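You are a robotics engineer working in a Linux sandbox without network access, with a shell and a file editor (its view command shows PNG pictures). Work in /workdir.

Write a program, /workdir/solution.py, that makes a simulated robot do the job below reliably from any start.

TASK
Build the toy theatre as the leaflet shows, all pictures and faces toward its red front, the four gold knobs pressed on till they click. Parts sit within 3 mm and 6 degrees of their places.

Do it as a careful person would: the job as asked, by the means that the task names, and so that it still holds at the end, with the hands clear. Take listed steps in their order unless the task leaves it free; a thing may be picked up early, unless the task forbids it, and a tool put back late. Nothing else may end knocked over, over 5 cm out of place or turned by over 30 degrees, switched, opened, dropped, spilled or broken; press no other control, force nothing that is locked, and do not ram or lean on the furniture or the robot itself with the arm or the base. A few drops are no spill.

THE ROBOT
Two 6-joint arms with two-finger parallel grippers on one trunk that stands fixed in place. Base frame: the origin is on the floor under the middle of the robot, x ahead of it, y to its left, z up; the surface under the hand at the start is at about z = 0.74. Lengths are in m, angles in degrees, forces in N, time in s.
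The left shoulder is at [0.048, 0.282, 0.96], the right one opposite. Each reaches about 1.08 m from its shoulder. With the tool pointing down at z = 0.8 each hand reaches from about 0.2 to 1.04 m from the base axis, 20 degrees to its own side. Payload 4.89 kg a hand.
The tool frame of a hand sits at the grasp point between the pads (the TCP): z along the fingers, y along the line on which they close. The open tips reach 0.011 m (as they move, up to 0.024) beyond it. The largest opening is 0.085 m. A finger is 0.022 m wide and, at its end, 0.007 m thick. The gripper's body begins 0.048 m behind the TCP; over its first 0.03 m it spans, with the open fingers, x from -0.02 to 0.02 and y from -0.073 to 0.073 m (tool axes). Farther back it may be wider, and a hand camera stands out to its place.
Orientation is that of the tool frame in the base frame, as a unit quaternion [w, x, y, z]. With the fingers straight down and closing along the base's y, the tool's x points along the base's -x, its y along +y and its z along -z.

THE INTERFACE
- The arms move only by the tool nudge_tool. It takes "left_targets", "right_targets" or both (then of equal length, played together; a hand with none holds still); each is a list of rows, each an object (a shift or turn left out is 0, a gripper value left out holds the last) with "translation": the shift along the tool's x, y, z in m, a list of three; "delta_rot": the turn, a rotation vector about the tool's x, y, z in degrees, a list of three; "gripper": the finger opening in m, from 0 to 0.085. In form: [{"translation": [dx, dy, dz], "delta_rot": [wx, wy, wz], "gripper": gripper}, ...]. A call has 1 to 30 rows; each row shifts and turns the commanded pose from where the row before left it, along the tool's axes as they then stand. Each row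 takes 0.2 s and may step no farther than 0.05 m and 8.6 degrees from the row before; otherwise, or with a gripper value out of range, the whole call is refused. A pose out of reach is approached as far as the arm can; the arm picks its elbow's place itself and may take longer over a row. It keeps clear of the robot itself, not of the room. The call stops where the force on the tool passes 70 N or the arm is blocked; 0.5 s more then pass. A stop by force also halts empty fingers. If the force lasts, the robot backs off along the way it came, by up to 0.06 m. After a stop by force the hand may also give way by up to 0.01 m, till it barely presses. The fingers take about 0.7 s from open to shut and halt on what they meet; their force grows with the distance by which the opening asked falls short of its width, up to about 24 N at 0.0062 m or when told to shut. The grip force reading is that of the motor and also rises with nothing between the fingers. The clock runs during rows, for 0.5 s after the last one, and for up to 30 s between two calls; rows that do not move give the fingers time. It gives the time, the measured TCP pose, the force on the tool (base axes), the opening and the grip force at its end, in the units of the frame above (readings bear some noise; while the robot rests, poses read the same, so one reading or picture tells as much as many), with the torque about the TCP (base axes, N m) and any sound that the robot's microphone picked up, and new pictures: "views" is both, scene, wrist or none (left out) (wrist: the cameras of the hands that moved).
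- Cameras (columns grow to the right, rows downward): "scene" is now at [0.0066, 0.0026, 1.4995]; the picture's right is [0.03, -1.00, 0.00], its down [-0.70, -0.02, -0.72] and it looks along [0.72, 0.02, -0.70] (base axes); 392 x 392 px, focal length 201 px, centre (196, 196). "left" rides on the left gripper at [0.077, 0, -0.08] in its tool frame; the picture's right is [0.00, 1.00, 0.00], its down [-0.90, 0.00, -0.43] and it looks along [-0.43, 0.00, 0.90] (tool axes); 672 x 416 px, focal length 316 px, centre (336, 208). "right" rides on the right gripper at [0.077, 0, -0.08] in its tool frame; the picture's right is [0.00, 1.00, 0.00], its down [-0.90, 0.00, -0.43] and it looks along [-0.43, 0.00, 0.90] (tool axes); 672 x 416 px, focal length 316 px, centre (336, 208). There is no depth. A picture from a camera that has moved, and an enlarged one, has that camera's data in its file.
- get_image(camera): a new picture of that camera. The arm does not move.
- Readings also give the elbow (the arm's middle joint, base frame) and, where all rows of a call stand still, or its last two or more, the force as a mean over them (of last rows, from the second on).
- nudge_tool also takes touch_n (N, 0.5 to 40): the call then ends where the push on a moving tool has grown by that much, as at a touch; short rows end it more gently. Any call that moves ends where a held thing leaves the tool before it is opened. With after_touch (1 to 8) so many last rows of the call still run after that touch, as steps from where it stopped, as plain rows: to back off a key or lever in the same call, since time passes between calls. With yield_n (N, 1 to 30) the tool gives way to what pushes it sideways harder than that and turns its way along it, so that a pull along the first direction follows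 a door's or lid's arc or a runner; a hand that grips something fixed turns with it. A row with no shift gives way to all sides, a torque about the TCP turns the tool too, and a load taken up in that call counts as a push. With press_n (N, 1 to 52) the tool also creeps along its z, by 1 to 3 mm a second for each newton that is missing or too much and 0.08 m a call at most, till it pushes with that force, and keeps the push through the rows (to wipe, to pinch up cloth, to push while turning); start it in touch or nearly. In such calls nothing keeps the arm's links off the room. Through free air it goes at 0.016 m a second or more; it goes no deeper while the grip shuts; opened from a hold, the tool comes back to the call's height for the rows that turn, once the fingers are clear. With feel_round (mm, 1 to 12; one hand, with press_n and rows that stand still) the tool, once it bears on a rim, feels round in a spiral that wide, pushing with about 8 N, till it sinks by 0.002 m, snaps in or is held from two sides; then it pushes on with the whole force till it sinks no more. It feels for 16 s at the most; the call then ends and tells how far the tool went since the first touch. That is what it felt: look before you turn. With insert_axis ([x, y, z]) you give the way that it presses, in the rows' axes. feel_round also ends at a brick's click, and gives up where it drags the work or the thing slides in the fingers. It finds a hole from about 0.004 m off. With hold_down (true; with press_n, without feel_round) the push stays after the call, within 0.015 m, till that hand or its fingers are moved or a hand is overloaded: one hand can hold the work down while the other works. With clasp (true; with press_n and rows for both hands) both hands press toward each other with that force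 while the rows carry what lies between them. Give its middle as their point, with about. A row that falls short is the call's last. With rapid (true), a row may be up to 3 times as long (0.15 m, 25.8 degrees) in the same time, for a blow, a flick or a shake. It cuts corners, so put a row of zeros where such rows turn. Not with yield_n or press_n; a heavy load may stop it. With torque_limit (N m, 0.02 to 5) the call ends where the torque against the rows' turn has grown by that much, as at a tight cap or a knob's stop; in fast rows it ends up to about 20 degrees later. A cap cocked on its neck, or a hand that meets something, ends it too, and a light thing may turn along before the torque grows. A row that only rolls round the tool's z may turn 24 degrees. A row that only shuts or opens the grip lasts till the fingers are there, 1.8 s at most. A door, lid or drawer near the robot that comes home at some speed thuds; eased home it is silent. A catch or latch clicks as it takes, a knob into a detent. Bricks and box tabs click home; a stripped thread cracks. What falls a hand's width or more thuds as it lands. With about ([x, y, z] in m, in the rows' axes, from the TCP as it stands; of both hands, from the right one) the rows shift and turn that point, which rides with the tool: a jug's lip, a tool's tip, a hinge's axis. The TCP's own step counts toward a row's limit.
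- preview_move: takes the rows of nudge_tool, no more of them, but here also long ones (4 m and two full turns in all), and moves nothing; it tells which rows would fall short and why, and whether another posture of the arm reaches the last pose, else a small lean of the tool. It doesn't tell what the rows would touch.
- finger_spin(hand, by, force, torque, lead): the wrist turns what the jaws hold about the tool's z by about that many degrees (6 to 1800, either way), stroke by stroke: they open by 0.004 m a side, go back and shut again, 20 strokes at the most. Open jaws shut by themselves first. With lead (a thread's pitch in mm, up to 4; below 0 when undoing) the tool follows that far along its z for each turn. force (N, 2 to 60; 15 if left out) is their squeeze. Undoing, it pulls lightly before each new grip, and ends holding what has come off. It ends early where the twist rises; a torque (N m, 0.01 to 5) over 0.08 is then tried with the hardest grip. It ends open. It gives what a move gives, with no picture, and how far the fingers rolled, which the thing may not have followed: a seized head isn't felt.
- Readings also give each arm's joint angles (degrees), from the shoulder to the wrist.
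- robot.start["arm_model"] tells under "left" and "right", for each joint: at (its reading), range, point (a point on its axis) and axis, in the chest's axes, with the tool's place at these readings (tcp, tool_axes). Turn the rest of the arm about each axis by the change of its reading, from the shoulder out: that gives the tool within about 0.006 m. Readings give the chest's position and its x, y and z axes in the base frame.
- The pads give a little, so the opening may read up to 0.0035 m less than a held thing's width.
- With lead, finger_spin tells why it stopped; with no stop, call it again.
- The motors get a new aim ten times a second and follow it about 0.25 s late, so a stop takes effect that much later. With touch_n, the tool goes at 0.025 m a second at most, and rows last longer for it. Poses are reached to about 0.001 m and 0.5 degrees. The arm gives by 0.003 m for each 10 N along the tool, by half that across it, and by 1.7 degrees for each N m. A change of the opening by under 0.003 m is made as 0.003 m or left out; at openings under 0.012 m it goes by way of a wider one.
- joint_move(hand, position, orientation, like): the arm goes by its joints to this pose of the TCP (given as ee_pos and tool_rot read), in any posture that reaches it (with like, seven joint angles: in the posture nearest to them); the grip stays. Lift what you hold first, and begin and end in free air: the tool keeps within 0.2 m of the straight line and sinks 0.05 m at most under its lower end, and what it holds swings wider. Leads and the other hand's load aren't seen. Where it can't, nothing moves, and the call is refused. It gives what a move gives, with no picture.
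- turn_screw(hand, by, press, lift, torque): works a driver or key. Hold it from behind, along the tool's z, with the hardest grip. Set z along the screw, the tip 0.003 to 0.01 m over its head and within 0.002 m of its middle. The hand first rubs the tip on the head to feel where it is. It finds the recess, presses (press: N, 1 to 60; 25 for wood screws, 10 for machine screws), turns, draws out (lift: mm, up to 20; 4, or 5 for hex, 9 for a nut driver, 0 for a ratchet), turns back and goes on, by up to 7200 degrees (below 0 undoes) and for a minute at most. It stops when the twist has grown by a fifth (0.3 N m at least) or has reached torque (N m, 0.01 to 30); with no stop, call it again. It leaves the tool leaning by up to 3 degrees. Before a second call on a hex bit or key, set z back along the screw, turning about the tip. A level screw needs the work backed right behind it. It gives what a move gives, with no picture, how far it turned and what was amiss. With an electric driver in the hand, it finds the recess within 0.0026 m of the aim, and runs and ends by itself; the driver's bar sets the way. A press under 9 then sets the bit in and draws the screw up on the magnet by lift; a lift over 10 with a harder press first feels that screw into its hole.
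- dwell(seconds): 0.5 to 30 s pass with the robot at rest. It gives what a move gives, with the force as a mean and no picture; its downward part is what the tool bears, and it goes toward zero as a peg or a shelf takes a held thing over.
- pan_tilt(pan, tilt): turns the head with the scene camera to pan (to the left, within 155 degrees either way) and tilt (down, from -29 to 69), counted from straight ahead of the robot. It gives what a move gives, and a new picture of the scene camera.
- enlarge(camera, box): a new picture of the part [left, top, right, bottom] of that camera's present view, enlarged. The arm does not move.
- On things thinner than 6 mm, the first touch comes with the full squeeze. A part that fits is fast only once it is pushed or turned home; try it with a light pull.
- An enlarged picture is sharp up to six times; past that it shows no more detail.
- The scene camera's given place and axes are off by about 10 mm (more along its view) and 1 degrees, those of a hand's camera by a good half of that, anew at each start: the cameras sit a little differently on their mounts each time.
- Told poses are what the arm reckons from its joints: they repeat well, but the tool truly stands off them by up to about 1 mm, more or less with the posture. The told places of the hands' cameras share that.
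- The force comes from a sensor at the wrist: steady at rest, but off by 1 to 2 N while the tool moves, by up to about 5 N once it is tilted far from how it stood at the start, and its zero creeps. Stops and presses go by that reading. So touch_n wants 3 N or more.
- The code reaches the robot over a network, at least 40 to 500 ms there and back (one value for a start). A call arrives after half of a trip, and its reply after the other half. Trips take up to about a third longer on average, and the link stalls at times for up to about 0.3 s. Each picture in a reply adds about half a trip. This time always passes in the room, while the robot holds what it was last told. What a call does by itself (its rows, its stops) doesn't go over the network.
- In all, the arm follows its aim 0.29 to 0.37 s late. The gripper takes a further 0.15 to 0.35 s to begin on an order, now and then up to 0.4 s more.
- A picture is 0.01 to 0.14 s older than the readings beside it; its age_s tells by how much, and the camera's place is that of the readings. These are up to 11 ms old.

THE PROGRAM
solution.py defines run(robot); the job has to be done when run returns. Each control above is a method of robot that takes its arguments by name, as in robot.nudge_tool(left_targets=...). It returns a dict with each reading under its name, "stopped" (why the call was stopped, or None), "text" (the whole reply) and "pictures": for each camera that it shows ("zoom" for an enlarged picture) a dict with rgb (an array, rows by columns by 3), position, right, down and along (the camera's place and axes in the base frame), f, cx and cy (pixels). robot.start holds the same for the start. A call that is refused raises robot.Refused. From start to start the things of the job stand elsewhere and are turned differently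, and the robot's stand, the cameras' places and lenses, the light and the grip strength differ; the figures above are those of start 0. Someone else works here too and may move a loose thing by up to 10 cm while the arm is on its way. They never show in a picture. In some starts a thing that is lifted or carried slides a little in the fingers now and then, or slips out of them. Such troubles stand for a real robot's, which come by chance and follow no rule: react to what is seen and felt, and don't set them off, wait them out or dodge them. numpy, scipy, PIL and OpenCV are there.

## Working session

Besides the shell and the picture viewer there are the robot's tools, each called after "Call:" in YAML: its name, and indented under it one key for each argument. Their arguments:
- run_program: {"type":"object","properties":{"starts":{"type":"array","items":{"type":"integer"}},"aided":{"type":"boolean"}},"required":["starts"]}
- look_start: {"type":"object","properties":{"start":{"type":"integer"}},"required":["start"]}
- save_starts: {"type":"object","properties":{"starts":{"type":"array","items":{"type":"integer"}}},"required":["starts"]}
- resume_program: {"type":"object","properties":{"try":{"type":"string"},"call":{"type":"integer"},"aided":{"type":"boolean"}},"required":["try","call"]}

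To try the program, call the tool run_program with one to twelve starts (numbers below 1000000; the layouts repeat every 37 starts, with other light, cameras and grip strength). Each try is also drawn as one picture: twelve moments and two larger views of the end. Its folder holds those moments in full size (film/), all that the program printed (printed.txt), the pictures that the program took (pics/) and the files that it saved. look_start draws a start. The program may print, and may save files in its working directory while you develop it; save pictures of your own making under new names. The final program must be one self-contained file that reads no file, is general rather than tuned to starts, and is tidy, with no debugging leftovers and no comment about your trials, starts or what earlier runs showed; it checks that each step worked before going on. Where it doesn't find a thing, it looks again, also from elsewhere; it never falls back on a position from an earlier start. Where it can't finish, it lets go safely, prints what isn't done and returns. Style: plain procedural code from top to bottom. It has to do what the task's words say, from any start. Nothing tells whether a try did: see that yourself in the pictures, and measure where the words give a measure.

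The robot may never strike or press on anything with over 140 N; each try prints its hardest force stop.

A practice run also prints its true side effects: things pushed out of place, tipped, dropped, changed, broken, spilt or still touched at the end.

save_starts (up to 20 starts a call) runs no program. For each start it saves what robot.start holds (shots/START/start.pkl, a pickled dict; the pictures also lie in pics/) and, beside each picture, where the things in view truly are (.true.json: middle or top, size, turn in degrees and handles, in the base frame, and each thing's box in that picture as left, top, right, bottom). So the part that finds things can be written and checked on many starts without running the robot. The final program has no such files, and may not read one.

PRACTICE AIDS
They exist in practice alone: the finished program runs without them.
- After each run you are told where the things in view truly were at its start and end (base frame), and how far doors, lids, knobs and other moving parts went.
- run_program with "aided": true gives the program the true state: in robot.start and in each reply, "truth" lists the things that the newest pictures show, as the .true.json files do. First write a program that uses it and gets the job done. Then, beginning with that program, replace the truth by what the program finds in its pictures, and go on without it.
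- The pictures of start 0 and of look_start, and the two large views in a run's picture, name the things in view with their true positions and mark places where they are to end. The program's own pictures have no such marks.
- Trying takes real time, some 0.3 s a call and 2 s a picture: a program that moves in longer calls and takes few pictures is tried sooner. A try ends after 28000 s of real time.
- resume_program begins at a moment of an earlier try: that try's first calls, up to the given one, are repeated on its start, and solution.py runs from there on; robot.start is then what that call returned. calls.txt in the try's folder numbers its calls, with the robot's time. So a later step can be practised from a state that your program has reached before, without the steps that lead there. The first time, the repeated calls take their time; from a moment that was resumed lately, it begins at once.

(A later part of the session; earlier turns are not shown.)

```bash
cd /workdir; cat src/a_shapes.py src/b_arm.py
```

```text
"""Builds the toy theatre of the leaflet with two arms and their hand cameras.

Every thing on the table is a set of convex solids with a pose. The same solids are used to find
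the thing in pictures, to keep the hands clear of it and to check where it came to sit.
Shapes are given in mm, everything else is in m and degrees. A thing's x runs to the right as seen
from its front, its y to the back, its z up from its foot.
"""
import itertools
import math

import cv2
import numpy as np
from scipy import ndimage
from scipy.spatial import ConvexHull, cKDTree
from scipy.spatial.transform import Rotation

TABLE = 0.740
GREY, WOOD, RED, PINK, PURPLE, BLUE, GREEN, DARK = range(8)

things = {}
lost = {}
hands = {"left": {"side": 1}, "right": {"side": -1}}
link = {}
chance = np.random.default_rng(1)


# ---------------------------------------------------------------- poses

def shift(x=0.0, y=0.0, z=0.0):
    pose = np.eye(4)
    pose[:3, 3] = x, y, z
    return pose


def turn(x=0.0, y=0.0, z=0.0):
    pose = np.eye(4)
    pose[:3, :3] = cv2.Rodrigues(np.radians([x, y, z], dtype=float))[0]
    return pose


def mm(x=0.0, y=0.0, z=0.0):
    return shift(x / 1000, y / 1000, z / 1000)


def inverse(pose):
    return np.linalg.inv(pose)


def carry(pose, points):
    return points @ pose[:3, :3].T + pose[:3, 3]


def rotation_of(pose):
    return Rotation.from_matrix(pose[:3, :3]).as_rotvec(degrees=True)


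def heading(pose):
    return math.degrees(math.atan2(pose[1, 0], pose[0, 0]))


def tilt(pose):
    return math.degrees(math.acos(min(1.0, max(-1.0, pose[2, 2]))))


def wrap(degrees):
    return (degrees + 180) % 360 - 180


def length(vectors):
    return np.linalg.norm(vectors, axis=-1)


UP, DOWN = np.array([0, 0, 1.0]), turn(y=180)


# ---------------------------------------------------------------- shapes

def solid(corners, colour, front=None):
    """A convex solid: corners, face planes, face colours, and edges with their two faces."""
    corners = np.array(corners, float) / 1000
    hull = ConvexHull(corners)
    planes, face = np.unique(hull.equations.round(6) + 0.0, axis=0, return_inverse=True)
    face = face.ravel()
    edges = [(*np.delete(hull.simplices[i], k), face[i], face[j])
             for i, around in enumerate(hull.neighbors) for k, j in enumerate(around) if face[i] < face[j]]
    colours = np.where(planes[:, 1] < -0.99, colour if front is None else front, colour)
    middle = (corners.min(0) + corners.max(0)) / 2
    return {"corners": corners, "planes": planes, "colours": colours, "edges": np.array(edges),
            "triangles": corners[hull.simplices], "middle": middle, "radius": length(corners - middle).max()}


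def box(x, y, z, colour, front=None):
    return solid(list(itertools.product(x, y, z)), colour, front)


def lathe(profile, colour, x=0, y=0, sides=24):
    angles = np.arange(sides) * 2 * np.pi / sides
    return solid([(x + r * np.cos(a), y + r * np.sin(a), z) for r, z in profile for a in angles], colour)


def flat(outline, front):
    return solid([(side * x, y, z) for x, z in outline for side in (-1, 1) for y in (-2, 2)], WOOD, front)


def arc(wide, high, z, first=0, last=90, steps=7):
    angles = np.radians(np.linspace(first, last, steps))
    return list(zip(wide * np.cos(angles), z + high * np.sin(angles)))


def tab(half, top=14):
    return flat([(half - 1.5, 0), (half, 1.5), (half, top)], WOOD)


def paint(outline, colour, x=0):
    """A patch of a flat's picture."""
    return solid([(x + side * u, y, z) for u, z in outline for side in (-1, 1) for y in (-2.05, -2)], colour)


def dot(x, z, radius, colour):
    return paint(arc(radius, radius, z, -90, 90), colour, x)


def doll(colour, *headwear):
    return [lathe([(11, 0), (12, 1), (12, 14), (9.3, 29), (6, 33)], colour),
            lathe(arc(9.3, 9.3, 41, -65, 75, 6), WOOD, sides=16), *headwear]


def bar():
    return [box((-127, 127), (-11, 11), (0, 10), BLUE),
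            *[lathe([(3.5, -0.05), (3.5, 10.05)], DARK, x, sides=12) for x in (-115, 115)]]


def printed(across, up, colour):
    """A patch on the leaflet's sloping face."""
    return solid([(x, u * 150 / 304.5, u * 265 / 304.5 + z) for x in across for u in up for z in (0, 0.2)], colour)


def shape(solids, spacing=0.004):
    """A thing's solids, the most telling one first, with a cloud of points over their surface."""
    cloud = []
    for a, b, c in np.concatenate([s["triangles"] for s in solids]):
        steps = int(max(length(b - a), length(c - a), length(c - b)) / spacing * 1.5) + 1
        u, v = np.array([(i, j) for i in range(steps + 1) for j in range(steps + 1 - i)]).T / steps
        cloud.append(a + u[:, None] * (b - a) + v[:, None] * (c - a))
    corners = np.concatenate([s["corners"] for s in solids])
    cloud = np.concatenate([corners, *cloud])
    cloud = cloud[np.unique((cloud / spacing).round(), axis=0, return_index=True)[1]]
    middle = (corners.min(0) + corners.max(0)) / 2
    return {"solids": solids, "cloud": cloud, "corners": corners, "middle": middle,
            "radius": length(corners - middle).max()}


STAGE_TOP, RACK_TOP, SOCKET, PEG = 26, 17, 14, 10
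SLOTS = {"backdrop": (0, 64, 75), "hill": (0, 34, 60), "fir": (-66, 7, 13), "apple tree": (66, 7, 13),
         "toadstool": (58, -24, 9), "left curtain": (-83, -62, 17), "right curtain": (83, -62, 17)}
PEGS = {"green doll": (18, -52), "wizard": (-4, -2), "queen": (-40, -35)}
HOLES = {"back left": (-115, 65), "back right": (115, 65), "front left": (-115, -65), "front right": (115, -65)}
IN_RACK = {"left rack": {"toadstool": (0, -105), "hill": (0, -40), "fir": (-50, 30), "apple tree": (50, 30),
                         "backdrop": (0, 105)},
           "right rack": {"curtain 1": (-50, 40), "curtain 2": (50, 40), "post 1": (-75, -40),
                          "post 2": (-25, -40), "post 3": (25, -40), "post 4": (75, -40)}}
PARTS = ["gable", "back bar", *IN_RACK["left rack"], *IN_RACK["right rack"], *PEGS, "knob 1", "knob 2", "knob 3", "knob 4"]
INLAY = (STAGE_TOP, STAGE_TOP + 0.05)


def rack(deep, places):
    """A rack's board; its slots have no edges to look for, since its parts hide them at first."""
    slots = [lathe([(7.5, RACK_TOP), (7.5, RACK_TOP + 0.05)], DARK, x, y, 12) if "post" in part else
             box(x + np.array([-1, 1]) * SLOTS.get(part, SLOTS["left curtain"])[2], (y - 2.3, y + 2.3),
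                 (RACK_TOP, RACK_TOP + 0.05), DARK) for part, (x, y) in places.items()]
    return shape([box((-105, 105), (-deep, deep), (0, RACK_TOP), WOOD),
                  *[{**slot, "edges": slot["edges"][:0]} for slot in slots]])


SHAPES = {
    "stage": shape([box((-130, 130), (-73, 80), (0, STAGE_TOP), WOOD),
                    box((-130, 130), (-80, -73), (0, STAGE_TOP), RED),
                    *[box((x - half - 0.2, x + half + 0.2), (y - 2, y + 2), INLAY, DARK)
                      for x, y, half in SLOTS.values()],
                    *[lathe([(6.8, z) for z in INLAY], DARK, x, y, 20) for x, y in HOLES.values()],
                    *[lathe([(2.6, STAGE_TOP), (2.6, STAGE_TOP + PEG)], WOOD, x, y, 12)
                      for x, y in PEGS.values()]]),
    "left rack": rack(125, IN_RACK["left rack"]),
    "right rack": rack(62.5, IN_RACK["right rack"]),
    "leaflet": shape([printed((66, 181), (20, 70), WOOD), printed((66, 181), (9, 20), BLUE),
                      printed((66, 181), (70, 81), BLUE),
                      solid([(x, y, z) for x in (-210, 210) for y, z in ((0, 0), (150, 265), (195, 0))], GREY)], 0.01),
    "other work": shape([box((-1600, -1120), (0, 400), (0, 30), GREY), box((-1600, -1230), (400, 650), (0, 270), GREY)], 0.03),
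    "green doll": shape(doll(GREEN, lathe(arc(9.8, 9.8, 42.5, 10, 80, 4), WOOD, sides=16))),
    "wizard": shape(doll(PURPLE, lathe([(10.5, 45.5), (10.5, 47)], PURPLE),
                         lathe([(7.5, 47), (0.5, 64)], PURPLE, sides=16))),
    "queen": shape(doll(PINK, lathe([(7.5, 47), (8.5, 55)], WOOD, sides=16))),
    "toadstool": shape([flat(arc(19, 20, 35), RED), tab(9, 35), paint([(9, 14), (9, 35)], GREY)]),
    "hill": shape([flat([(95, 14), *arc(95, 28, 26, steps=9)], GREEN), tab(60),
                   solid([(x, y, z) for x, z in ((-20, 14), (16, 14), (0.5, 53.8), (-9.5, 53.8)) for y in (-2.05, -2)], WOOD),
                   *[dot(x, z, 3.3, DARK) for x, z in ((-70, 26), (-50, 36), (-35, 23), (35, 34), (52, 23), (72, 30))]]),
    "fir": shape([flat([(21.6, 54), (11.2, 81)], GREEN), flat([(28, 26), (17.6, 54)], GREEN),
                  flat([(15.2, 81), (2, 110)], GREEN), tab(13, 26), paint([(13, 14), (13, 26)], DARK)]),
    "apple tree": shape([flat(arc(28, 35, 73, -90, 90, 13), GREEN), tab(13, 45), paint([(13, 14), (13, 38)], DARK)]),
    "curtain": shape([flat([(20, 14), (20, 132)], RED), tab(17),
                      *[paint([(20, low), (20, high)], WOOD) for low, high in ((14, 20), (52.5, 59.2))]]),
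    "backdrop": shape([flat([(95, 14), (95, 124)], BLUE), tab(75), paint([(19, 14), (19, 76)], GREY, -5),
                       *[paint([(8, 14), (8, 86)], GREY, x) for x in (-32, 22)], dot(55, 97, 15, WOOD),
                       *[paint([(11, 86), (0, 104)], RED, x) for x in (-32, 22)]]),
    "post": shape([lathe([(6, 0), (7, 1), (7, 145)], GREY), lathe([(3, 145), (3, 161.5), (2, 163)], WOOD, sides=16)]),
    "back bar": shape(bar()),
    "gable": shape([*bar(), flat(arc(88, 42, 10, steps=9), WOOD), paint(arc(79, 32, 13.5, steps=9), BLUE)]),
    "knob": shape([lathe([(8, 0), (9, 1), (9, 12), (6.5, 17.5), (2, 20)], WOOD)]),
}


def kind_of(name):
    return name.rstrip("1234 ")


def shape_of(name):
    return SHAPES[kind_of(name)]


def pose_of(name):
    return things[name]["pose"]


def middle_of(name):
    return carry(pose_of(name), shape_of(name)["middle"])


def top_of(name):
    return carry(pose_of(name), shape_of(name)["corners"])[:, 2].max()


def riders(name):
    """The thing and all that sits in or on it."""
    return [name, *[rider for other in things if things[other].get("on") == name for rider in riders(other)]]


def relocate(name, pose):
    change = pose @ inverse(pose_of(name))
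    for rider in riders(name):
        things[rider]["pose"] = change @ pose_of(rider)


def imagine(name, pose, question):
    """The answer to a question about a thing, if it were at that pose."""
    real = pose_of(name)
    relocate(name, pose)
    try:
        return question(name)
    finally:
        relocate(name, real)


# ---------------------------------------------------------------- the arms and what they may touch

TRAVEL_GAP, WIDE_GAP = 0.012, 0.022
TRAVEL_FLOOR = TABLE + 0.08
gripper_shapes = {}


def fingertip(opening):
    """How far the tips reach beyond the TCP, from the finger's linkage."""
    return (math.sqrt(57.5 ** 2 - (opening * 500 - 5.5) ** 2) - 33) / 1000


def gripper(opening):
    width = round(opening * 1000)
    if width not in gripper_shapes:
        y, tip, shut = width / 2, fingertip(width / 1000) * 1000, 1 - width / 85
        solids = [box((-20, 20), (-42, 42), (-104, -48), DARK), lathe([(39, -242), (39, -100)], DARK, sides=12),
                  box((-56, -36), (-18, 18), (-122, -83), DARK), box((36, 108), (-25, 25), (-128, -72), DARK)]
        knuckle = [(y + 1, tip - 39), (y + 13, tip - 41), (y + 31, tip - 47), (68 - 6 * shut, 24 * shut - 88),
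                   (40, -100), (8, -78)]
        for side, x in itertools.product((-1, 1), [(-1, 1)]):
            solids += [solid([(i * a, side * b, tip - c) for i in x for a, c in ((8, 0), (11, 3), (11, 38))
                              for b in (y, y + 7.5)], DARK),
                       box((-8, 8), (side * (y + 7), side * (y + 13)), (tip - 42, tip - 6), DARK),
                       solid([(i * 14, side * b, c) for i in x for b, c in knuckle], DARK),
                       solid([(i * 19.5, side * (b + j), c) for i in x for j in (-6, 6)
                              for b, c in ((y + 7.7, tip - 39), (13, -80))], DARK)]
        corners = np.concatenate([s["corners"] for s in solids])
        gripper_shapes[width] = {"solids": solids, "corners": corners, "middle": np.array([0, 0, -0.1]), "radius": 0.17}
    return gripper_shapes[width]


def shoulder(hand):
    return np.array([0.06, 0.42 * hands[hand]["side"], 0.96])


def posture(hand, tool):
    """Reach to spare (below 0: not reached), the tool's roll counted through, and balls round the links."""
    side, axis = hands[hand]["side"], tool[:3, 2]
    wrist = tool[:3, 3] - 0.242 * axis - shoulder(hand)
    out = math.hypot(wrist[0], wrist[1])
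    if out < 0.2:
        return out - 0.21, 0.0, None
    swing = math.atan2(wrist[1], wrist[0]) + side * math.asin(0.134 / out)
    ahead, left = np.array([math.cos(swing), math.sin(swing), 0]), np.array([-math.sin(swing), math.cos(swing), 0])
    pitch = math.atan2(-axis @ ahead, -axis[2])
    last = ahead * math.cos(pitch) - np.array([0, 0, math.sin(pitch)])
    bend = wrist - 0.1 * last
    u, v = bend @ ahead, bend[2]
    span = math.hypot(u, v)
    roll = math.degrees(math.atan2(tool[:3, 1] @ -last, tool[:3, 0] @ -last))
    if not 0.25 < span < 0.817 or abs(axis @ left) > 0.94 or abs(roll) > 170 or math.degrees(pitch) > 60:
        return min(0.817 - span, -0.001), math.degrees(swing) + roll, None
    raised = math.atan2(v, u) + math.acos((span ** 2 + 0.425 ** 2 - 0.392 ** 2) / (2 * span * 0.425))
    elbow = 0.425 * (ahead * math.cos(raised) + np.array([0, 0, math.sin(raised)]))
    forearm = u * ahead + np.array([0, 0, v])
    balls = [(wrist, 0.06), (bend, 0.06), (forearm, 0.06), ((bend + forearm) / 2, 0.05), (elbow, 0.06)]
    balls += [(elbow + k * (forearm - elbow), 0.045) for k in (0.2, 0.4, 0.6, 0.8)]
    balls += [(wrist + k * axis, 0.045) for k in (0.06, 0.12)]
    return 0.817 - span, math.degrees(swing) + roll, np.array([(*(c + shoulder(hand)), r) for c, r in balls])


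def reaches(hand, tool, spare=0.006):
    return posture(hand, tool)[0] >= spare


def drawn_in(hand, tool, most=0.2):
    """The same pose, drawn toward the shoulder as far as it takes to reach it."""
    way = shoulder(hand) - tool[:3, 3]
    for distance in np.arange(0, most, 0.01):
        nearer = shift(*way[:2] / length(way[:2]) * distance) @ tool
        if reaches(hand, nearer, 0.012):
            return nearer
    return tool


def other(hand):
    return "left" if hand == "right" else "right"


def arm_balls(hand, tool, *more):
    """Balls (middle and radius) round an arm's links, its gripper and its side of the trunk."""
    links = posture(hand, tool)[2]
    balls = [(*carry(tool, np.array(c) / 1000), r) for c, r in
             (((0, 0, -10), 0.05), ((0, 0, -70), 0.075), ((75, 0, -100), 0.045), *more)]
    balls += [(0.03, y * hands[hand]["side"], 0.96, 0.13) for y in (0, 0.2, 0.4)]
    return np.array(balls) if links is None else np.concatenate([links, balls])


def obstacles(hand, without=(), parked_other=False):
    """Points on all things, and balls round the other arm: as it stands, or parked with room kept below it."""
    idle = other(hand)
    points = [carry(pose_of(name), shape_of(name)["cloud"]) for name in things
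              if name not in without and name != hands[hand].get("load")]
    return {"points": np.concatenate([np.zeros((0, 3)), *points]),
            "arm": arm_balls(idle, parking(idle), ((0, 0, 80), 0.07), ((0, 0, 160), 0.05)) if parked_other
            else arm_balls(idle, hands[idle]["tool"])}


def gap(form, pose, points):
    """How far the nearest of the points is from a shape, counted up to 0.03 m."""
    points = points[length(points - carry(pose, form["middle"])) < form["radius"] + 0.03]
    points = carry(inverse(pose), points)
    least = 0.03
    for piece in form["solids"]:
        near = points[(np.abs(points - piece["middle"]) < np.ptp(piece["corners"], axis=0) / 2 + least).all(1)]
        if len(near):
            least = min(least, (near @ piece["planes"][:, :3].T + piece["planes"][:, 3]).max(1).min())
    return least


def clearance(hand, tool, opening, around, load=None, floor=TABLE):
    """The least gap of arm, gripper and load (its shape and pose in the tool) to anything."""
    balls = posture(hand, tool)[2]
    if balls is None:
        return -1.0
    bodies = [(gripper(opening), tool)] + ([(load[0], tool @ load[1])] if load else [])
    corners = np.concatenate([carry(pose, form["corners"]) for form, pose in bodies])
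    gaps = [corners[:, 2].min() - floor, (balls[:, 2] - balls[:, 3]).min() - TABLE - 0.01]
    for wall in link["walls"]:
        gaps += [(corners @ wall[:3]).min() + wall[3], (balls[:, :3] @ wall[:3] - balls[:, 3]).min() + wall[3]]
    own = np.concatenate([balls, [(*carry(tool, np.array([0.02, 0, -0.06])), 0.1)]])
    gaps.append((length(own[:, None, :3] - around["arm"][:, :3]) - own[:, 3:] - around["arm"][:, 3]).min() - 0.02)
    high = around["points"][around["points"][:, 2] > (balls[:, 2] - balls[:, 3]).min() - 0.04]
    if len(high):
        gaps.append((length(high[:, None] - balls[:, :3]) - balls[:, 3]).min())
    if load:
        gaps.append(gap(*bodies[1], around["arm"][:, :3]) if min(gaps) > 0 else -1.0)
    if min(gaps) > 0:
        gaps += [gap(form, pose, around["points"]) for form, pose in bodies]
    return min(gaps)


def holder():
    return next((hand for hand in hands if hands[hand]["load"]), None)


def load_of(hand):
    name = hands[hand].get("load")
    return (shape_of(name), hands[hand]["hold"]) if name else None


def lowest(tool, opening, load=None):
    low = carry(tool, gripper(opening)["corners"])[:, 2].min()
    return min(low, carry(tool @ load[1], load[0]["corners"])[:, 2].min()) if load else low


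# ---------------------------------------------------------------- moving

def note(reply):
    """Takes over the readings of a reply; what a hand holds goes with it."""
    for hand, state in hands.items():
        w, x, y, z = reply[hand + "_tool_rot"]
        state["tool"] = shift(*reply[hand + "_ee_pos"])
        state["tool"][:3, :3] = Rotation.from_quat([x, y, z, w]).as_matrix()
        state["opening"] = min(max(reply[hand + "_gripper_width"], 0.0), 0.085)
        state["force"] = np.array(reply[hand + "_contact_force"])
        if state.get("load"):
            relocate(state["load"], state["tool"] @ state["hold"])
    return reply


def send(hand, rows, **options):
    """Runs rows on one hand and tells why they were stopped, if they were."""
    for first in range(0, len(rows), 30):
        reply = note(link["robot"].nudge_tool(**{hand + "_targets": rows[first:first + 30]}, **options))
        link["heard"] += "".join(line for line in reply["text"].splitlines() if "heard" in line)
        if "left the tool" in (reply["stopped"] or ""):
            raise RuntimeError(f"the {hand} hand lost what it held")
        if reply["stopped"]:
            return reply["stopped"]
    return None


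def rows_along(poses):
    steps = [inverse(a) @ b for a, b in zip(poses, poses[1:])]
    return [{"translation": step[:3, 3].tolist(), "delta_rot": rotation_of(step).tolist()} for step in steps]


def coordinates(hand, tool):
    """Place, lean and roll: moving straight in these never turns the wrist through its stop."""
    axis = tool[:3, 2]
    lean = np.array([axis[1], -axis[0]])
    lean *= math.degrees(math.acos(min(1.0, -axis[2]))) / max(length(lean), 1e-9)
    roll, counted = heading(inverse(turn(*lean)) @ tool @ DOWN), posture(hand, tool)[1]
    return np.array([*tool[:3, 3], *lean, counted + wrap(roll - counted)])


def tool_at(c):
    return shift(*c[:3]) @ turn(*c[3:5]) @ turn(z=c[5]) @ DOWN


def between(a, b, step, degrees):
    count = int(max(length(b[:3] - a[:3]) / step, (length(b[3:5] - a[3:5]) + abs(b[5] - a[5])) / degrees)) + 1
    return [tool_at(a + (b - a) * k / count) for k in range(1, count + 1)]


def glide(hand, *stops, step=0.04, **options):
    """Moves straight from stop to stop, resting briefly at each corner."""
    here, rows = hands[hand]["tool"], []
    for stop in stops:
        rows += [{}] * (2 if rows else 0)
        rows += rows_along([here, *between(coordinates(hand, here), coordinates(hand, stop), step, 8)])
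        here = stop
    return send(hand, rows, **options)


def routes(hand, goal, attempts):
    """Lists of stops that lead to the goal clear of everything, low and roomy ones first."""
    start, opening, load, around = hands[hand]["tool"], hands[hand]["opening"], load_of(hand), obstacles(hand)
    rooms = [clearance(hand, pose, opening, around, load) for pose in (start, goal)]
    if not reaches(hand, goal, 0.003) or rooms[1] < 0.001:
        return
    room = min(TRAVEL_GAP, *rooms) - 0.002
    floor = min(TRAVEL_FLOOR, *[lowest(pose, opening, load) for pose in (start, goal)]) - 0.002

    def free(pose, wanted):
        afar = min(length(pose[:2, 3] - end[:2, 3]) for end in (start, goal)) > 0.05
        return (lowest(pose, opening, load) > (TRAVEL_FLOOR - 0.002 if afar else floor)
                and clearance(hand, pose, opening, around, load) > (wanted - 0.002 if afar else room))

    heights = sorted(itertools.product(np.arange(8) * 0.025, (WIDE_GAP, TRAVEL_GAP)), key=lambda h: h[0] - 6 * h[1])
    for attempt in range(attempts):
        higher, wanted = heights[(attempt - 1) % 16] if attempt else (0, WIDE_GAP)
        top = max(start[2, 3], goal[2, 3]) + higher
        stops = [shift(*chance.normal(0, 0.06 * (attempt > 16), 2), top - end[2, 3]) @ end for end in (start, goal)]
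        stops = [*([drawn_in(hand, stop) for stop in stops] if attempt else []), goal]
        stops = [b for a, b in zip([start, *stops], stops) if b is goal or np.abs(a - b).max() > 0.002]
        ends = [coordinates(hand, pose) for pose in (start, *stops)]
        if all(reaches(hand, stop, 0.003) for stop in stops) and all(
                free(pose, wanted) for a, b in zip(ends, ends[1:]) for pose in between(a, b, 0.015, 7)):
            yield stops


def joints_allow(hand, stops):
    """Asks the robot whether its arm can follow that way."""
    ends = [coordinates(hand, pose) for pose in (hands[hand]["tool"], *stops)]
    poses = [hands[hand]["tool"], *[pose for a, b in zip(ends, ends[1:]) for pose in between(a, b, 0.12, 35)]]
    return "would fall short" not in link["robot"].preview_move(**{hand + "_targets": rows_along(poses)[:30]})["text"]


def go(hand, goal, attempts=17):
    """Goes to the goal if there is a free way; tells whether there was."""
    stops = next((s for s in itertools.islice(routes(hand, goal, attempts), 4) if joints_allow(hand, s)), None)
    if stops is None:
        return False
    stopped = glide(hand, *stops)
    if not stopped and 0.004 < length(hands[hand]["tool"][:3, 3] - goal[:3, 3]) < 0.025:
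        stopped = glide(hand, goal, step=0.01)
    if stopped or length(hands[hand]["tool"][:3, 3] - goal[:3, 3]) > 0.008:
        raise RuntimeError(stopped or f"the {hand} hand fell short")
    return True


def parking(hand):
    return shift(0.45, 0.56 if hand == "left" else -0.36, 1.10) @ DOWN


def parked(hand):
    return length(hands[hand]["tool"][:3, 3] - parking(hand)[:3, 3]) < 0.01


def park(hand):
    if not parked(hand):
        travel(hand, parking(hand))


def travel(hand, goal):
    """Goes to the goal on a free way; the other hand makes way if it has to."""
    idle = other(hand)
    if go(hand, goal):
        return
    for place in (parking(idle), shift(0.3, 0, 0.1) @ parking(idle), parking(idle)):
        if length((hands[idle]["tool"] - place)[:3, 3]) > 0.01:
            go(idle, place, 150)
        if go(hand, goal, 150):
            return
    raise RuntimeError(f"no free way for the {hand} hand")


def slide(hand, way, step=0.002, **options):
    """Shifts the tool in the base's axes, by whole millimetres as the arm does."""
    count = math.ceil(length(np.array(way)) / step - 0.01)
    steps = np.diff(np.outer(np.arange(count + 1) / max(count, 1), way).round(3), axis=0)
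    return send(hand, [{"translation": (s @ hands[hand]["tool"][:3, :3]).tolist()} for s in steps], **options)


def rise(hand, height):
    """Draws the tool up, as far as the arm reaches; a pressed arm first unbends."""
    goal = hands[hand]["tool"][2, 3] + height
    for _ in range(3):
        tool = hands[hand]["tool"]
        ways = [up for up in np.arange(goal - tool[2, 3], 0.002, -0.004) if reaches(hand, above(tool, up), 0.002)]
        if ways and slide(hand, way_up(tool) * ways[0], 0.006):
            raise RuntimeError(f"the {hand} hand was stopped on its way up")


def touch_down(hand, depth, force=4, up=UP):
    """Lowers the tool until it feels something twice at one height; tells whether it did within that depth."""
    goal, felt = hands[hand]["tool"][2, 3] - depth, math.inf
    while slide(hand, up * (goal - hands[hand]["tool"][2, 3]), 0.002, touch_n=force):
        height = hands[hand]["tool"][2, 3]
        if felt - height < 0.0015 or height < goal + 0.006:
            return True
        felt = height
        slide(hand, up * 0.002)
    return False


def way_up(tool):
    """The steepest way up on which a thing between the fingers stays between them, per metre of height."""
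    way = UP - tool[:3, 1] * tool[2, 1] * (abs(tool[2, 1]) > 0.1)
    return way / way[2]


def above(tool, height):
    return shift(*way_up(tool) * height) @ tool


def come_down(hand, tool):
    """Lines the tool up over a pose and lowers it there, feeling for anything in the way."""
    settle(hand, above(tool, hands[hand]["tool"][2, 3] - tool[2, 3]))
    if touch_down(hand, hands[hand]["tool"][2, 3] - tool[2, 3], 6, way_up(tool)):
        raise RuntimeError(f"the {hand} hand met something on its way down")


def settle(hand, tool, point=np.zeros(3)):
    """A short move that brings a point (in the tool's axes) as near to its place as the arm can."""
    change = inverse(hands[hand]["tool"]) @ tool
    if length(rotation_of(change)) > 0.4:
        glide(hand, tool, step=0.008)
    for _ in range(2):
        miss = carry(tool, point) - carry(hands[hand]["tool"], point)
        slide(hand, miss.round(3) * (np.abs(miss) > 0.00055), 0.008)
    if length(miss) > 0.006:
        raise RuntimeError(f"the {hand} hand does not get to its place")


def fingers(hand, opening):
    if opening == 0 or abs(opening - hands[hand]["opening"]) > 0.002:
        send(hand, [{"gripper": opening}])


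def view_from(target, distance, bearing, slant):
    """The tool pose whose camera sees the target, clear of the fingers, along that bearing and slant."""
    tool = turn(z=bearing) @ turn(y=17 - slant) @ DOWN
    sight = tool[:3, :3] @ np.array([-math.sin(math.radians(17)), 0, math.cos(math.radians(17))])
    return shift(*(target - distance * sight - tool[:3, :3] @ np.array([0.077, 0, -0.08]))) @ tool
```

```bash
cd /workdir; cat src/c_vision.py
```

```text
# ---------------------------------------------------------------- pictures

HUES = np.repeat([RED, WOOD, GREEN, BLUE, PURPLE, PINK, RED], [8, 24, 58, 34, 26, 23, 7]).astype(np.uint8)
TONES = np.array([[0.20, 0.20, 0.20], [0.75, -0.75, 0.0], [0.43, 0.43, -0.86]], np.float32)
PROBES = np.array([0, -1.5, 1.5, -4, 4, -9, 9])
DIRECTIONS = 8


def project(view, points):
    local = (points - view["camera"][:3, 3]) @ view["camera"][:3, :3]
    return local[..., :2] / np.maximum(local[..., 2:], 0.01) * view["f"] + view["centre"]


def rays_through(view, pixels):
    rays = np.concatenate([(pixels - view["centre"]) / view["f"], np.ones((len(pixels), 1))], 1)
    return rays / length(rays)[:, None] @ view["camera"][:3, :3].T


def in_frame(view, pixels, border=0):
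    return ((pixels >= border) & (pixels <= np.array(view["image"].shape[1::-1]) - 1 - border)).all(-1)


def lookup(field, pixels, *layer):
    rows, columns = field.shape[:2]
    return field[(np.clip(pixels[..., 1] + 0.5, 0, rows - 1).astype(int),
                  np.clip(pixels[..., 0] + 0.5, 0, columns - 1).astype(int), *layer)]


def framing(hand, tool, target, size):
    """The view that a hand's camera would have, enlarged to that size (m) round the target; it has no picture."""
    state = hands[hand]
    view = {**state["view"], "camera": tool @ state["mount"] @ state["true"],
            "grippers": [(gripper(s["opening"]), tool if s is state else s["tool"]) for s in hands.values()]}
    whole = np.array(view["image"].shape[1::-1])
    share = np.clip(size * view["f"] / length(target - view["camera"][:3, 3]) / whole[1], 1 / 6, 1)
    corner = np.clip(project(view, target) - whole * share / 2, 0, whole * (1 - share))
    return {**view, "f": view["f"] / share, "centre": (view["centre"] - corner) / share,
            "box": [*corner.astype(int).tolist(), *(corner + whole * share).astype(int).tolist()]}


def photo(hand, target=None, size=0.0):
    """A picture of a hand's camera; with a target, enlarged round it."""
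    if target is None:
        return view_of(hand, link["robot"].get_image(camera=hand)["pictures"][hand])
    frame = framing(hand, hands[hand]["tool"], target, size)["box"]
    return view_of(hand, link["robot"].enlarge(camera=hand, box=frame)["pictures"]["zoom"])


def told_pose(picture):
    pose = shift(*picture["position"])
    pose[:3, :3] = Rotation.from_matrix(np.array([picture[k] for k in ("right", "down", "along")]).T).as_matrix()
    return pose


def view_of(hand, picture):
    """A picture with its camera, whose place is tied to the tool's so that both share their error."""
    told = told_pose(picture)
    told[:3, 3] = (hands[hand]["tool"] @ hands[hand]["mount"])[:3, 3]
    return {"hand": hand, "told": told, "camera": told @ hands[hand]["true"], "f": picture["f"],
            "centre": np.array([picture["cx"], picture["cy"]]) - 0.5, "image": np.array(picture["rgb"]),
            "grippers": [(gripper(state["opening"]), state["tool"]) for state in hands.values()]}


def develop(view):
    """Adds colour labels, tones, and the strength of edges by direction to a picture."""
    if "labels" not in view:
        image = cv2.GaussianBlur(view["image"].astype(np.float32), (0, 0), 0.8) * hands[view["hand"]]["white"]
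        hue, saturation, value = cv2.split(cv2.cvtColor(image, cv2.COLOR_RGB2HSV))
        view["labels"] = HUES[(hue / 2).astype(int) % 180]
        view["labels"][saturation < 0.27] = GREY
        view["labels"][value < 30] = DARK
        for form, pose in view["grippers"]:
            for corners in (carry(pose, piece["corners"]) for piece in form["solids"]):
                if carry(inverse(view["camera"]), corners)[:, 2].min() > 0.02:
                    cv2.fillConvexPoly(view["labels"], cv2.convexHull(project(view, corners).astype(np.int32)), DARK)
        view["tones"], view["light"] = image @ TONES.T, cv2.blur(value, (9, 9)) + 25
        dx, dy = (cv2.Sobel(view["tones"], -1, i, 1 - i) / view["light"][..., None] / 8 for i in (1, 0))
        xx, xy, yy = (dx * dx).sum(2), (dx * dy).sum(2), (dy * dy).sum(2)
        layers = []
        for angle in np.arange(DIRECTIONS) * np.pi / DIRECTIONS:
            across = math.cos(2 * angle) * (xx - yy) + math.sin(2 * angle) * 2 * xy - 0.4 * (xx + yy)
            layers.append(cv2.dilate(np.minimum(np.sqrt(np.maximum(across, 0)) / 0.025, 1), np.ones((2, 2))))
        view["edges"] = np.dstack([cv2.GaussianBlur(layer, (0, 0), 1.0) for layer in layers]).astype(np.float16)
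    return view


def cast(eye, rays, bodies):
    """Distance, colour and normal of what each ray meets first, and which of the bodies it is (-1: none)."""
    depth = (eye[2] - TABLE) / np.maximum(-rays[:, 2], 1e-3)
    colour, owner = np.full(len(rays), GREY), np.full(len(rays), -1)
    normal = np.tile([0.0, 0.0, 1.0], (len(rays), 1))
    for index, (form, pose) in enumerate(bodies):
        start, ways = (eye - pose[:3, 3]) @ pose[:3, :3], rays @ pose[:3, :3] + 1e-12
        for piece in [form, *form["solids"]]:
            offset = piece["middle"] - start
            near = np.flatnonzero(offset @ offset - (ways @ offset) ** 2 < piece["radius"] ** 2)
            if piece is form and not len(near):
                break
            if piece is not form and len(near):
                slope = ways[near] @ piece["planes"][:, :3].T
                reach = -(piece["planes"] @ [*start, 1]) / slope
                entry = np.where(slope < 0, reach, -np.inf)
                first, face = entry.max(1), entry.argmax(1)
                hit = (first > 0) & (first < np.minimum(np.where(slope > 0, reach, np.inf).min(1), depth[near]))
                near, face = near[hit], face[hit]
                depth[near], colour[near], owner[near] = first[hit], piece["colours"][face], index
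                normal[near] = piece["planes"][face, :3] @ pose[:3, :3].T
    return depth, colour, normal, owner


def bodies_but(view, name):
    return [(shape_of(n), pose_of(n)) for n in things if n != name] + view["grippers"]


def shows(view, points):
    """Which of the points lie open in a picture."""
    eye = view["camera"][:3, 3]
    far = length(points - eye)
    depth = cast(eye, (points - eye) / far[:, None], bodies_but(view, None))[0]
    return in_frame(view, project(view, points)) & (depth > far - 0.001)


def template(view, name, pose, most=260):
    """Points on the thing's edges that this picture should show, and the colours beside them."""
    form, eye, lines = shape_of(name), view["camera"][:3, 3], []
    for piece in form["solids"]:
        facing = piece["planes"] @ [*carry(inverse(pose), eye), 1] > 0
        a, b, f, g = piece["edges"].T
        crease = (piece["planes"][f, :3] * piece["planes"][g, :3]).sum(1) < 0.5
        lines.append(piece["corners"][np.stack([a, b], 1)[(facing[f] != facing[g]) | (facing[f] & crease)]])
    lines = np.concatenate(lines)
    spans = length(lines[:, 1] - lines[:, 0])
    pitch = 2.0 * length(carry(pose, form["middle"]) - eye) / view["f"]
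    along = np.arange(pitch / 2, spans.sum(), pitch)
    line = np.searchsorted(np.cumsum(spans), along)
    way = (lines[line, 1] - lines[line, 0]) / spans[line, None]
    points = lines[line, 1] - way * (np.cumsum(spans)[line] - along)[:, None]
    pixels = project(view, carry(pose, points))
    across = (project(view, carry(pose, points + way * 1e-4)) - pixels)[:, ::-1] * [1, -1]
    across /= length(across)[:, None] + 1e-12
    keep = np.unique((pixels / 2.5).round(), axis=0, return_index=True)[1]
    keep = keep[in_frame(view, pixels[keep], 4)]
    total, keep = len(keep), chance.permutation(keep)[:2 * most]
    points, pixels, across = points[keep], pixels[keep], across[keep]
    probes = pixels[:, None] + across[:, None] * PROBES[:, None]
    bodies = [(form, pose), *bodies_but(view, name)]
    depth, colour, normal, owner = (part.reshape(len(keep), len(PROBES), *part.shape[1:]) for part in
                                    cast(eye, rays_through(view, probes.reshape(-1, 2)), bodies))
    distance = length(carry(pose, points) - eye)[:, None]
    hidden = ((owner > 0) & (depth < distance - 0.004)) | (owner >= len(bodies) - len(view["grippers"]))
    step = np.abs(depth[:, 1] - depth[:, 2]) > np.where(owner[:, 1] == owner[:, 2], 0.008, 0.003)
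    step |= (normal[:, 1] * normal[:, 2]).sum(1) < 0.7
    weight = np.where(colour[:, 1] != colour[:, 2], 1.0, 0.4 * step)
    shown = np.flatnonzero((weight > 0) & (depth[:, 0] > distance[:, 0] - 0.0004) & ~hidden[:, :5].any(1))
    inner = np.where(owner[:, 1] == 0, colour[:, 1], colour[:, 2])[:, None]
    sign = np.where(owner == 0, (colour != DARK) * 1, -1 * (colour != inner)) * ~hidden * (PROBES != 0)
    size, shown = total * len(shown) / max(len(keep), 1), shown[:most]
    return {"view": view, "name": name, "points": points[shown], "across": across[shown], "weight": weight[shown],
            "colour": np.where(owner == 0, colour, inner)[shown], "sign": sign[shown], "size": size}


def likeness(sheets, poses):
    """For each pose, how well edges and colours agree with the pictures, from about 0 to 1."""
    total, sizes = np.zeros(len(poses)), 0.0
    for sheet in sheets:
        if len(sheet["points"]) < 6:
            continue
        view, across, sign = develop(sheet["view"]), sheet["across"], sheet["sign"]
        pixels = project(view, sheet["points"] @ poses[:, :3, :3].transpose(0, 2, 1) + poses[:, None, :3, 3])
        direction = (np.arctan2(across[:, 1], across[:, 0]) * DIRECTIONS / np.pi).round().astype(int) % DIRECTIONS
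        edges = lookup(view["edges"], pixels, direction) @ sheet["weight"] / sheet["weight"].sum()
        point, probe = (index[::3] for index in np.nonzero(sign))
        same = lookup(view["labels"], pixels[:, point] + across[point] * PROBES[probe, None]) == sheet["colour"][point, probe]
        sign = sign[point, probe]
        colours = same @ (sign / np.where(sign > 0, (sign > 0).sum(), (sign < 0).sum() + 10))
        total += math.sqrt(sheet["size"]) * (edges + colours) / 2
        sizes += math.sqrt(sheet["size"])
    return total / max(sizes, 5)


def twisted(twists):
    """Poses from shifts (mm) and rotation vectors (degrees)."""
    poses = np.tile(np.eye(4), (len(twists), 1, 1))
    poses[:, :3, :3] = Rotation.from_rotvec(twists[:, 3:], degrees=True).as_matrix()
    poses[:, :3, 3] = twists[:, :3] / 1000
    return poses


def templates(views, name, pose, others):
    """Templates of a thing at a pose, and of others that move with it, all in its own axes."""
    sheets = [template(view, name, pose, 120) for view in views]
    for view, rider in itertools.product(views, others):
        relative = inverse(pose_of(name)) @ pose_of(rider)
        sheet = template(view, rider, pose @ relative, 60)
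        sheets.append({**sheet, "points": carry(relative, sheet["points"])})
    return sheets


def seek(name, views, pose, spread, pivot=np.eye(4), others=()):
    """The likeliest pose near the given one and its likeness. The spread is about the pivot, in the thing's axes."""
    spread, centre = np.array(spread, float), np.zeros(6)
    width, sheets = spread, []
    for attempt, count in enumerate((900, 300, 200, 150, 150, 100, 100)):
        if attempt in (0, 3):
            sheets = templates(views, name, pose @ pivot @ twisted(centre[None])[0] @ inverse(pivot), others)
        twists = centre + width * chance.normal(size=(count, 6)) * (np.arange(count) > 0)[:, None]
        poses = pose @ pivot @ twisted(twists) @ inverse(pivot)
        scores = likeness(sheets, poses)
        order = np.argsort(0.004 * ((twists / (spread + 1e-9)) ** 2).sum(1) - scores)
        centre, width = twists[order[0]], 0.5 * twists[order[:12]].std(0) + 0.25 * width
    return poses[order[0]], scores[order[0]]


def matches(view, name, pose, reach):
    """Where the picture shows the thing's edges, looked for within so many pixels."""
    sheet = template(view, name, pose)
    if len(sheet["points"]) < 6:
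        return None
    pixels, steps = project(view, carry(pose, sheet["points"])), np.arange(-reach - 1.5, reach + 1.6, 0.5)
    along = sheet["across"][:, None, ::-1] * [1, -1]
    grid = (pixels[:, None] + sheet["across"][:, None] * steps[:, None])
    profile = sum(cv2.remap(develop(view)["tones"], (grid + k * along).astype(np.float32), None, cv2.INTER_LINEAR,
                            borderMode=cv2.BORDER_REPLICATE) for k in (-1.5, 0, 1.5)) / 3
    slope = length(profile[:, 4:] - profile[:, :-4]) / 2 / lookup(view["light"], pixels)[:, None]
    before, here, after, steps = slope[:, :-2], slope[:, 1:-1], slope[:, 2:], steps[3:-3]
    worth = np.minimum(here, 0.06) * ((here >= before) & (here >= after)) * np.exp(-(steps / reach) ** 2)
    best = np.arange(len(worth)), worth.argmax(1)
    offset = steps[best[1]] + 0.25 * ((after - before) / np.maximum(2 * here - before - after, 1e-9))[best].clip(-1, 1)
    weight = sheet["weight"] * np.clip(here[best] / 0.025 - 0.2, 0, 1) * (worth[best] > 0)
    return {**sheet, "pixels": pixels + sheet["across"] * offset[:, None], "weight": weight}


def unknown(spread, names=(), views=(), pivot=np.eye(4)):
    """A small move, shared by things (about the first one's pivot) or by cameras (each in its own axes)."""
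    return {"spread": np.array(spread, float), "names": names, "views": views, "pivot": pivot, "moved": np.zeros(6)}


def solve(found, unknowns, slack, rounds=4):
    """Moves things and cameras so that the edges fit; returns the standard errors of the unknowns."""
    spread = np.concatenate([u["spread"] for u in unknowns])
    scale = spread * np.tile([0.001] * 3 + [math.pi / 180] * 3, len(unknowns))
    for _ in range(rounds):
        normal = np.eye(len(spread))
        pull = -np.concatenate([u["moved"] for u in unknowns]) / (spread + 1e-12)
        for match in filter(None, found):
            view = match["view"]
            points = carry(pose_of(match["name"]), match["points"]) if match["name"] else match["points"]
            miss = ((match["pixels"] - project(view, points)) * match["across"]).sum(1)
            slope = np.stack([((project(view, points + 1e-6 * e) - project(view, points)) * match["across"]).sum(1)
                              for e in np.eye(3)], 1) * 1e6
            rows = np.zeros((len(miss), len(unknowns), 6))
            for k, u in enumerate(unknowns):
                sign = (match["name"] in u["names"]) - any(view is v for v in u["views"])
                if sign:
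                    frame = pose_of(u["names"][0]) @ u["pivot"] if sign > 0 else view["camera"]
                    local = slope @ frame[:3, :3]
                    rows[:, k] = sign * np.hstack([local, np.cross(carry(inverse(frame), points), local)])
            rows = rows.reshape(len(miss), -1) * scale
            weight = match["weight"] / (1 + (miss / slack) ** 2) ** 2 * 0.25
            normal += rows.T * weight @ rows
            pull += rows.T @ (weight * miss)
        for u, step in zip(unknowns, (np.linalg.solve(normal, pull) * spread).reshape(-1, 6)):
            u["moved"] += step
            if u["names"]:
                frame = pose_of(u["names"][0]) @ u["pivot"]
                for name in u["names"]:
                    things[name]["pose"] = frame @ twisted(step[None])[0] @ inverse(frame) @ pose_of(name)
            for view in u["views"]:
                view["camera"] = view["camera"] @ twisted(step[None])[0]
    return (np.sqrt(np.diag(np.linalg.inv(normal))) * spread).reshape(-1, 6)


def adjust(views, names, unknowns, reaches=(6, 4, 3)):
    for reach in reaches:
        errors = solve([matches(view, name, pose_of(name), reach) for view in views for name in names],
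                       unknowns, reach / 2)
    return errors


def seen(name, views):
    return likeness([template(view, name, pose_of(name)) for view in views], pose_of(name)[None])[0]


# ---------------------------------------------------------------- finding things on the table

CELL = 0.003
PLAN = np.stack(np.meshgrid(np.arange(0.2, 1.25, CELL), np.arange(-0.7, 0.7, CELL), indexing="ij"), -1)


def plan_view(views, height, colour, without=None):
    """For each cell of the table at that height: the share of the pictures that show the colour there."""
    points = np.concatenate([PLAN, np.full((*PLAN.shape[:2], 1), height)], -1)
    votes, looks = np.zeros(PLAN.shape[:2], np.float32), np.full(PLAN.shape[:2], 0.05, np.float32)
    for view in views:
        pixels = project(view, points)
        label = lookup(develop(view)["labels"], pixels)
        weight = in_frame(view, pixels) * (label != DARK) * ((view["camera"][2, 3] - height) / length(points - view["camera"][:3, 3])) ** 2
        votes += weight * (label == colour)
        looks += weight
    return votes / looks


def candidates(name, views, rest, angles, count):
    """Poses at which the thing, resting so, fits the plan view best."""
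    form, piece = shape_of(name), shape_of(name)["solids"][0]
    rest = shift(*-carry(rest, piece["middle"])[:2], TABLE - carry(rest, form["corners"])[:, 2].min()) @ rest
    steps = np.arange(-int(piece["radius"] / CELL) - 5, int(piece["radius"] / CELL) + 6) * CELL
    rays = np.stack([*np.meshgrid(steps, steps, indexing="ij"), np.full((len(steps),) * 2, -10.0)], -1).reshape(-1, 3)
    _, colour, _, owner = cast(np.array([0, 0, TABLE + 10]), rays / length(rays)[:, None], [({**form, "solids": [piece]}, rest)])
    inside = (owner == 0).reshape(len(steps), -1).astype(np.float32)
    ring = cv2.dilate(inside, np.ones((9, 9))) - inside
    height = 0.3 * TABLE + 0.7 * carry(rest, piece["corners"])[:, 2].max()
    plan = plan_view(views, height, np.bincount(colour[owner == 0]).argmax())
    kernel, middle = inside / inside.sum() - 0.8 * ring / ring.sum(), (len(steps) - 1) / 2
    fits = np.stack([cv2.filter2D(plan, -1, cv2.warpAffine(
        kernel, cv2.getRotationMatrix2D((middle, middle), float(angle), 1), kernel.shape)) for angle in angles])
    best, poses = fits.max(0) * on_table(PLAN), []
    for known in set(things) - set(riders(name)):
        blot(best, carry(pose_of(known), shape_of(known)["corners"]), 0)
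    for _ in range(count):
        cell = np.unravel_index(best.argmax(), best.shape)
        if best[cell] < 0.1:
            break
        poses.append(shift(*PLAN[cell]) @ turn(z=angles[fits[:, cell[0], cell[1]].argmax()]) @ rest)
        blot(best, carry(poses[-1], form["corners"]), 3)
        best[length(PLAN - PLAN[cell]) < 0.015] = 0
    return poses


def blot(plan, corners, border):
    """Clears the cells of a plan on which a thing with these corners rests."""
    foot = corners[corners[:, 2] < TABLE + 0.0045, :2]
    if len(foot):
        outline = cv2.convexHull(((foot - PLAN[0, 0]) / CELL)[:, ::-1].round().astype(np.int32))
        cv2.fillConvexPoly(plan, outline, 0)
        cv2.polylines(plan, [outline], True, 0, 2 * border + 1)


def on_table(places, margin=0.0):
    across, deep = np.moveaxis((places - link["table"][:2, 3]) @ link["table"][:2, :2], -1, 0)
    return (across < -margin) & (across > margin - 1.12) & (deep > margin) & (deep < 0.7 - margin)


def find_table(views):
    """The table's front right corner, from the two longest straight edges in its plane."""
    def line_strength(frames, points):
        total, count = 0.0, 20.0
        for view in views:
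            pixels = project(develop(view), points @ frames[:, :3, :3].transpose(0, 2, 1) + frames[:, None, :3, 3])
            run = np.gradient(pixels, axis=1)
            direction = (np.arctan2(run[..., 0], -run[..., 1]) * DIRECTIONS / np.pi).round().astype(int) % DIRECTIONS
            shown = in_frame(view, pixels, 3) & (lookup(view["labels"], pixels) != DARK)
            total, count = total + (lookup(view["edges"], pixels, direction) * shown).sum(1), count + shown.sum(1)
        return total / count

    grey = plan_view(views, TABLE, GREY)[:, np.abs(PLAN[0, :, 1]) < 0.45].mean(1)
    front = PLAN[np.argmax(np.convolve(grey, [1] * 10 + [-1] * 10, "same")[:200]), 0, 0]
    frames = np.array([shift(front + x, 0, TABLE) @ turn(z=a - 90) for x in np.arange(-0.03, 0.03, 0.002) for a in range(-12, 13)])
    frame = frames[line_strength(frames, np.outer(np.linspace(-0.5, 0.5, 40), [1, 0, 0])).argmax()]
    frames = np.array([frame @ shift(x) for x in np.arange(0.4, 0.9, 0.002)])
    return frames[line_strength(frames, np.outer(np.linspace(0.02, 0.68, 40), [0, 1, 0])).argmax()]


def best_views(name, views, pose, count):
    sizes = [template(view, name, pose, 20)["size"] for view in views]
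    return [views[k] for k in np.argsort(sizes)[::-1][:count] if sizes[k] > 8]


def overlap(name, pose):
    """How deep a thing at this pose would reach into others."""
    points = carry(pose, np.concatenate([shape_of(name)["cloud"], [shape_of(name)["solids"][0]["middle"]]]))
    return max([-gap(shape_of(n), pose_of(n), points) for n in things if n not in riders(name)], default=0)


def spot(name, views, angles=(0,), flips=(0,), count=4, rest=np.eye(4), spread=(3, 3, 0, 0, 0, 1.5), among=5):
    """Where on the table the pictures show such a thing: poses with their likeness, the best first."""
    found, pivot = [], shift(*shape_of(name)["solids"][0]["middle"]) @ inverse(rest)
    for pose in candidates(name, views, rest, angles, count):
        chosen = best_views(name, views, pose, among)
        found += [seek(name, chosen, pose @ pivot @ turn(z=flip) @ inverse(pivot), spread, pivot) for flip in flips]
    found = sorted((f for f in found if overlap(name, f[0]) < 0.003), key=lambda f: -f[1])
    return [f for k, f in enumerate(found) if all(length(f[0][:2, 3] - g[0][:2, 3]) > 0.012 for g in found[:k])]


def finger_match(hand, views):
    """Where a camera's pictures show its shut fingers: their mirror line, and the ends of their black backs."""
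    views = [view for view in views if view["hand"] == hand]
    bright = np.max([view["image"].mean(2) for view in views], 0).astype(np.float32)
    bright = cv2.GaussianBlur(np.minimum(bright, np.median(bright) * 0.7), (0, 0), 1)
    tool = views[0]["told"] @ inverse(hands[hand]["mount"])
    points = carry(tool, np.array([(0.008, 0, fingertip(0) - back) for back in (0.002, 0.0087, 0.014, 0.026)]))
    top, ends, middle, bottom = project(views[0], points)
    slope, first = cv2.Sobel(bright, -1, 1, 0), round(views[0]["centre"][0]) - 95
    columns, slants = np.meshgrid(first + np.arange(45, 145, 0.1), np.arange(-0.2, 0.2, 0.01))
    mirrors = {row: -np.convolve(*[slope[row, first:first + 190]] * 2) for row in range(round(top[1]), round(bottom[1]))}
    column = columns.flat[sum(np.interp(columns + slants * (row - middle[1]), first + np.arange(len(mirror)) / 2, mirror)
                              for row, mirror in mirrors.items()).argmax()]
    fall = -cv2.Sobel(bright, -1, 0, 1)[:, round(column) + np.array([-28, -26, -24, 24, 26, 28])].sum(1)
    rows = round(ends[1]) + np.arange(-45, 45)
    rows = rows[fall[rows].argmax()] + np.arange(-2, 3)
    return {"view": views[0], "name": None, "points": points[[2, 1]], "across": np.eye(2), "weight": np.array([20000, 4000]),
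            "pixels": np.array([(column, middle[1]), (ends[0], np.average(rows, weights=fall[rows] ** 2))])}


def calibrate(views):
    """Works out how each camera really sits on its hand, from pictures of the stage and of its own fingers."""
    for spread in ((9, 9, 5, 0.5, 0.5, 1.5), (3, 3, 2, 0.3, 0.3, 0.7)):
        stage, found = pose_of("stage"), []
        for view in views:
            if template(view, "stage", stage, 20)["size"] > 100:
                things["stage"]["pose"], score = seek("stage", [view], stage, spread)
                adjust([view], ["stage"], [unknown((6, 6, 6, 1.5, 1.5, 2), ["stage"])])
                if seen("stage", [view]) > 0.55:
                    found.append(matches(view, "stage", pose_of("stage"), 3))
        things["stage"]["pose"] = stage
        for view in views:
            view["camera"] = view["told"] @ hands[view["hand"]]["true"]
        found += [finger_match(hand, views) for hand in hands]
        mounts = [unknown((10, 10, 10, 1, 1, 1), views=[v for v in views if v["hand"] == hand]) for hand in hands]
        for slack in (100, 5, 1.5):
            solve(found, [unknown((30, 30, 0, 0, 0, 5), ["stage"]), *mounts], slack)
        for hand, mount in zip(hands, mounts):
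            hands[hand]["true"] = inverse(mount["views"][0]["told"]) @ mount["views"][0]["camera"]
```

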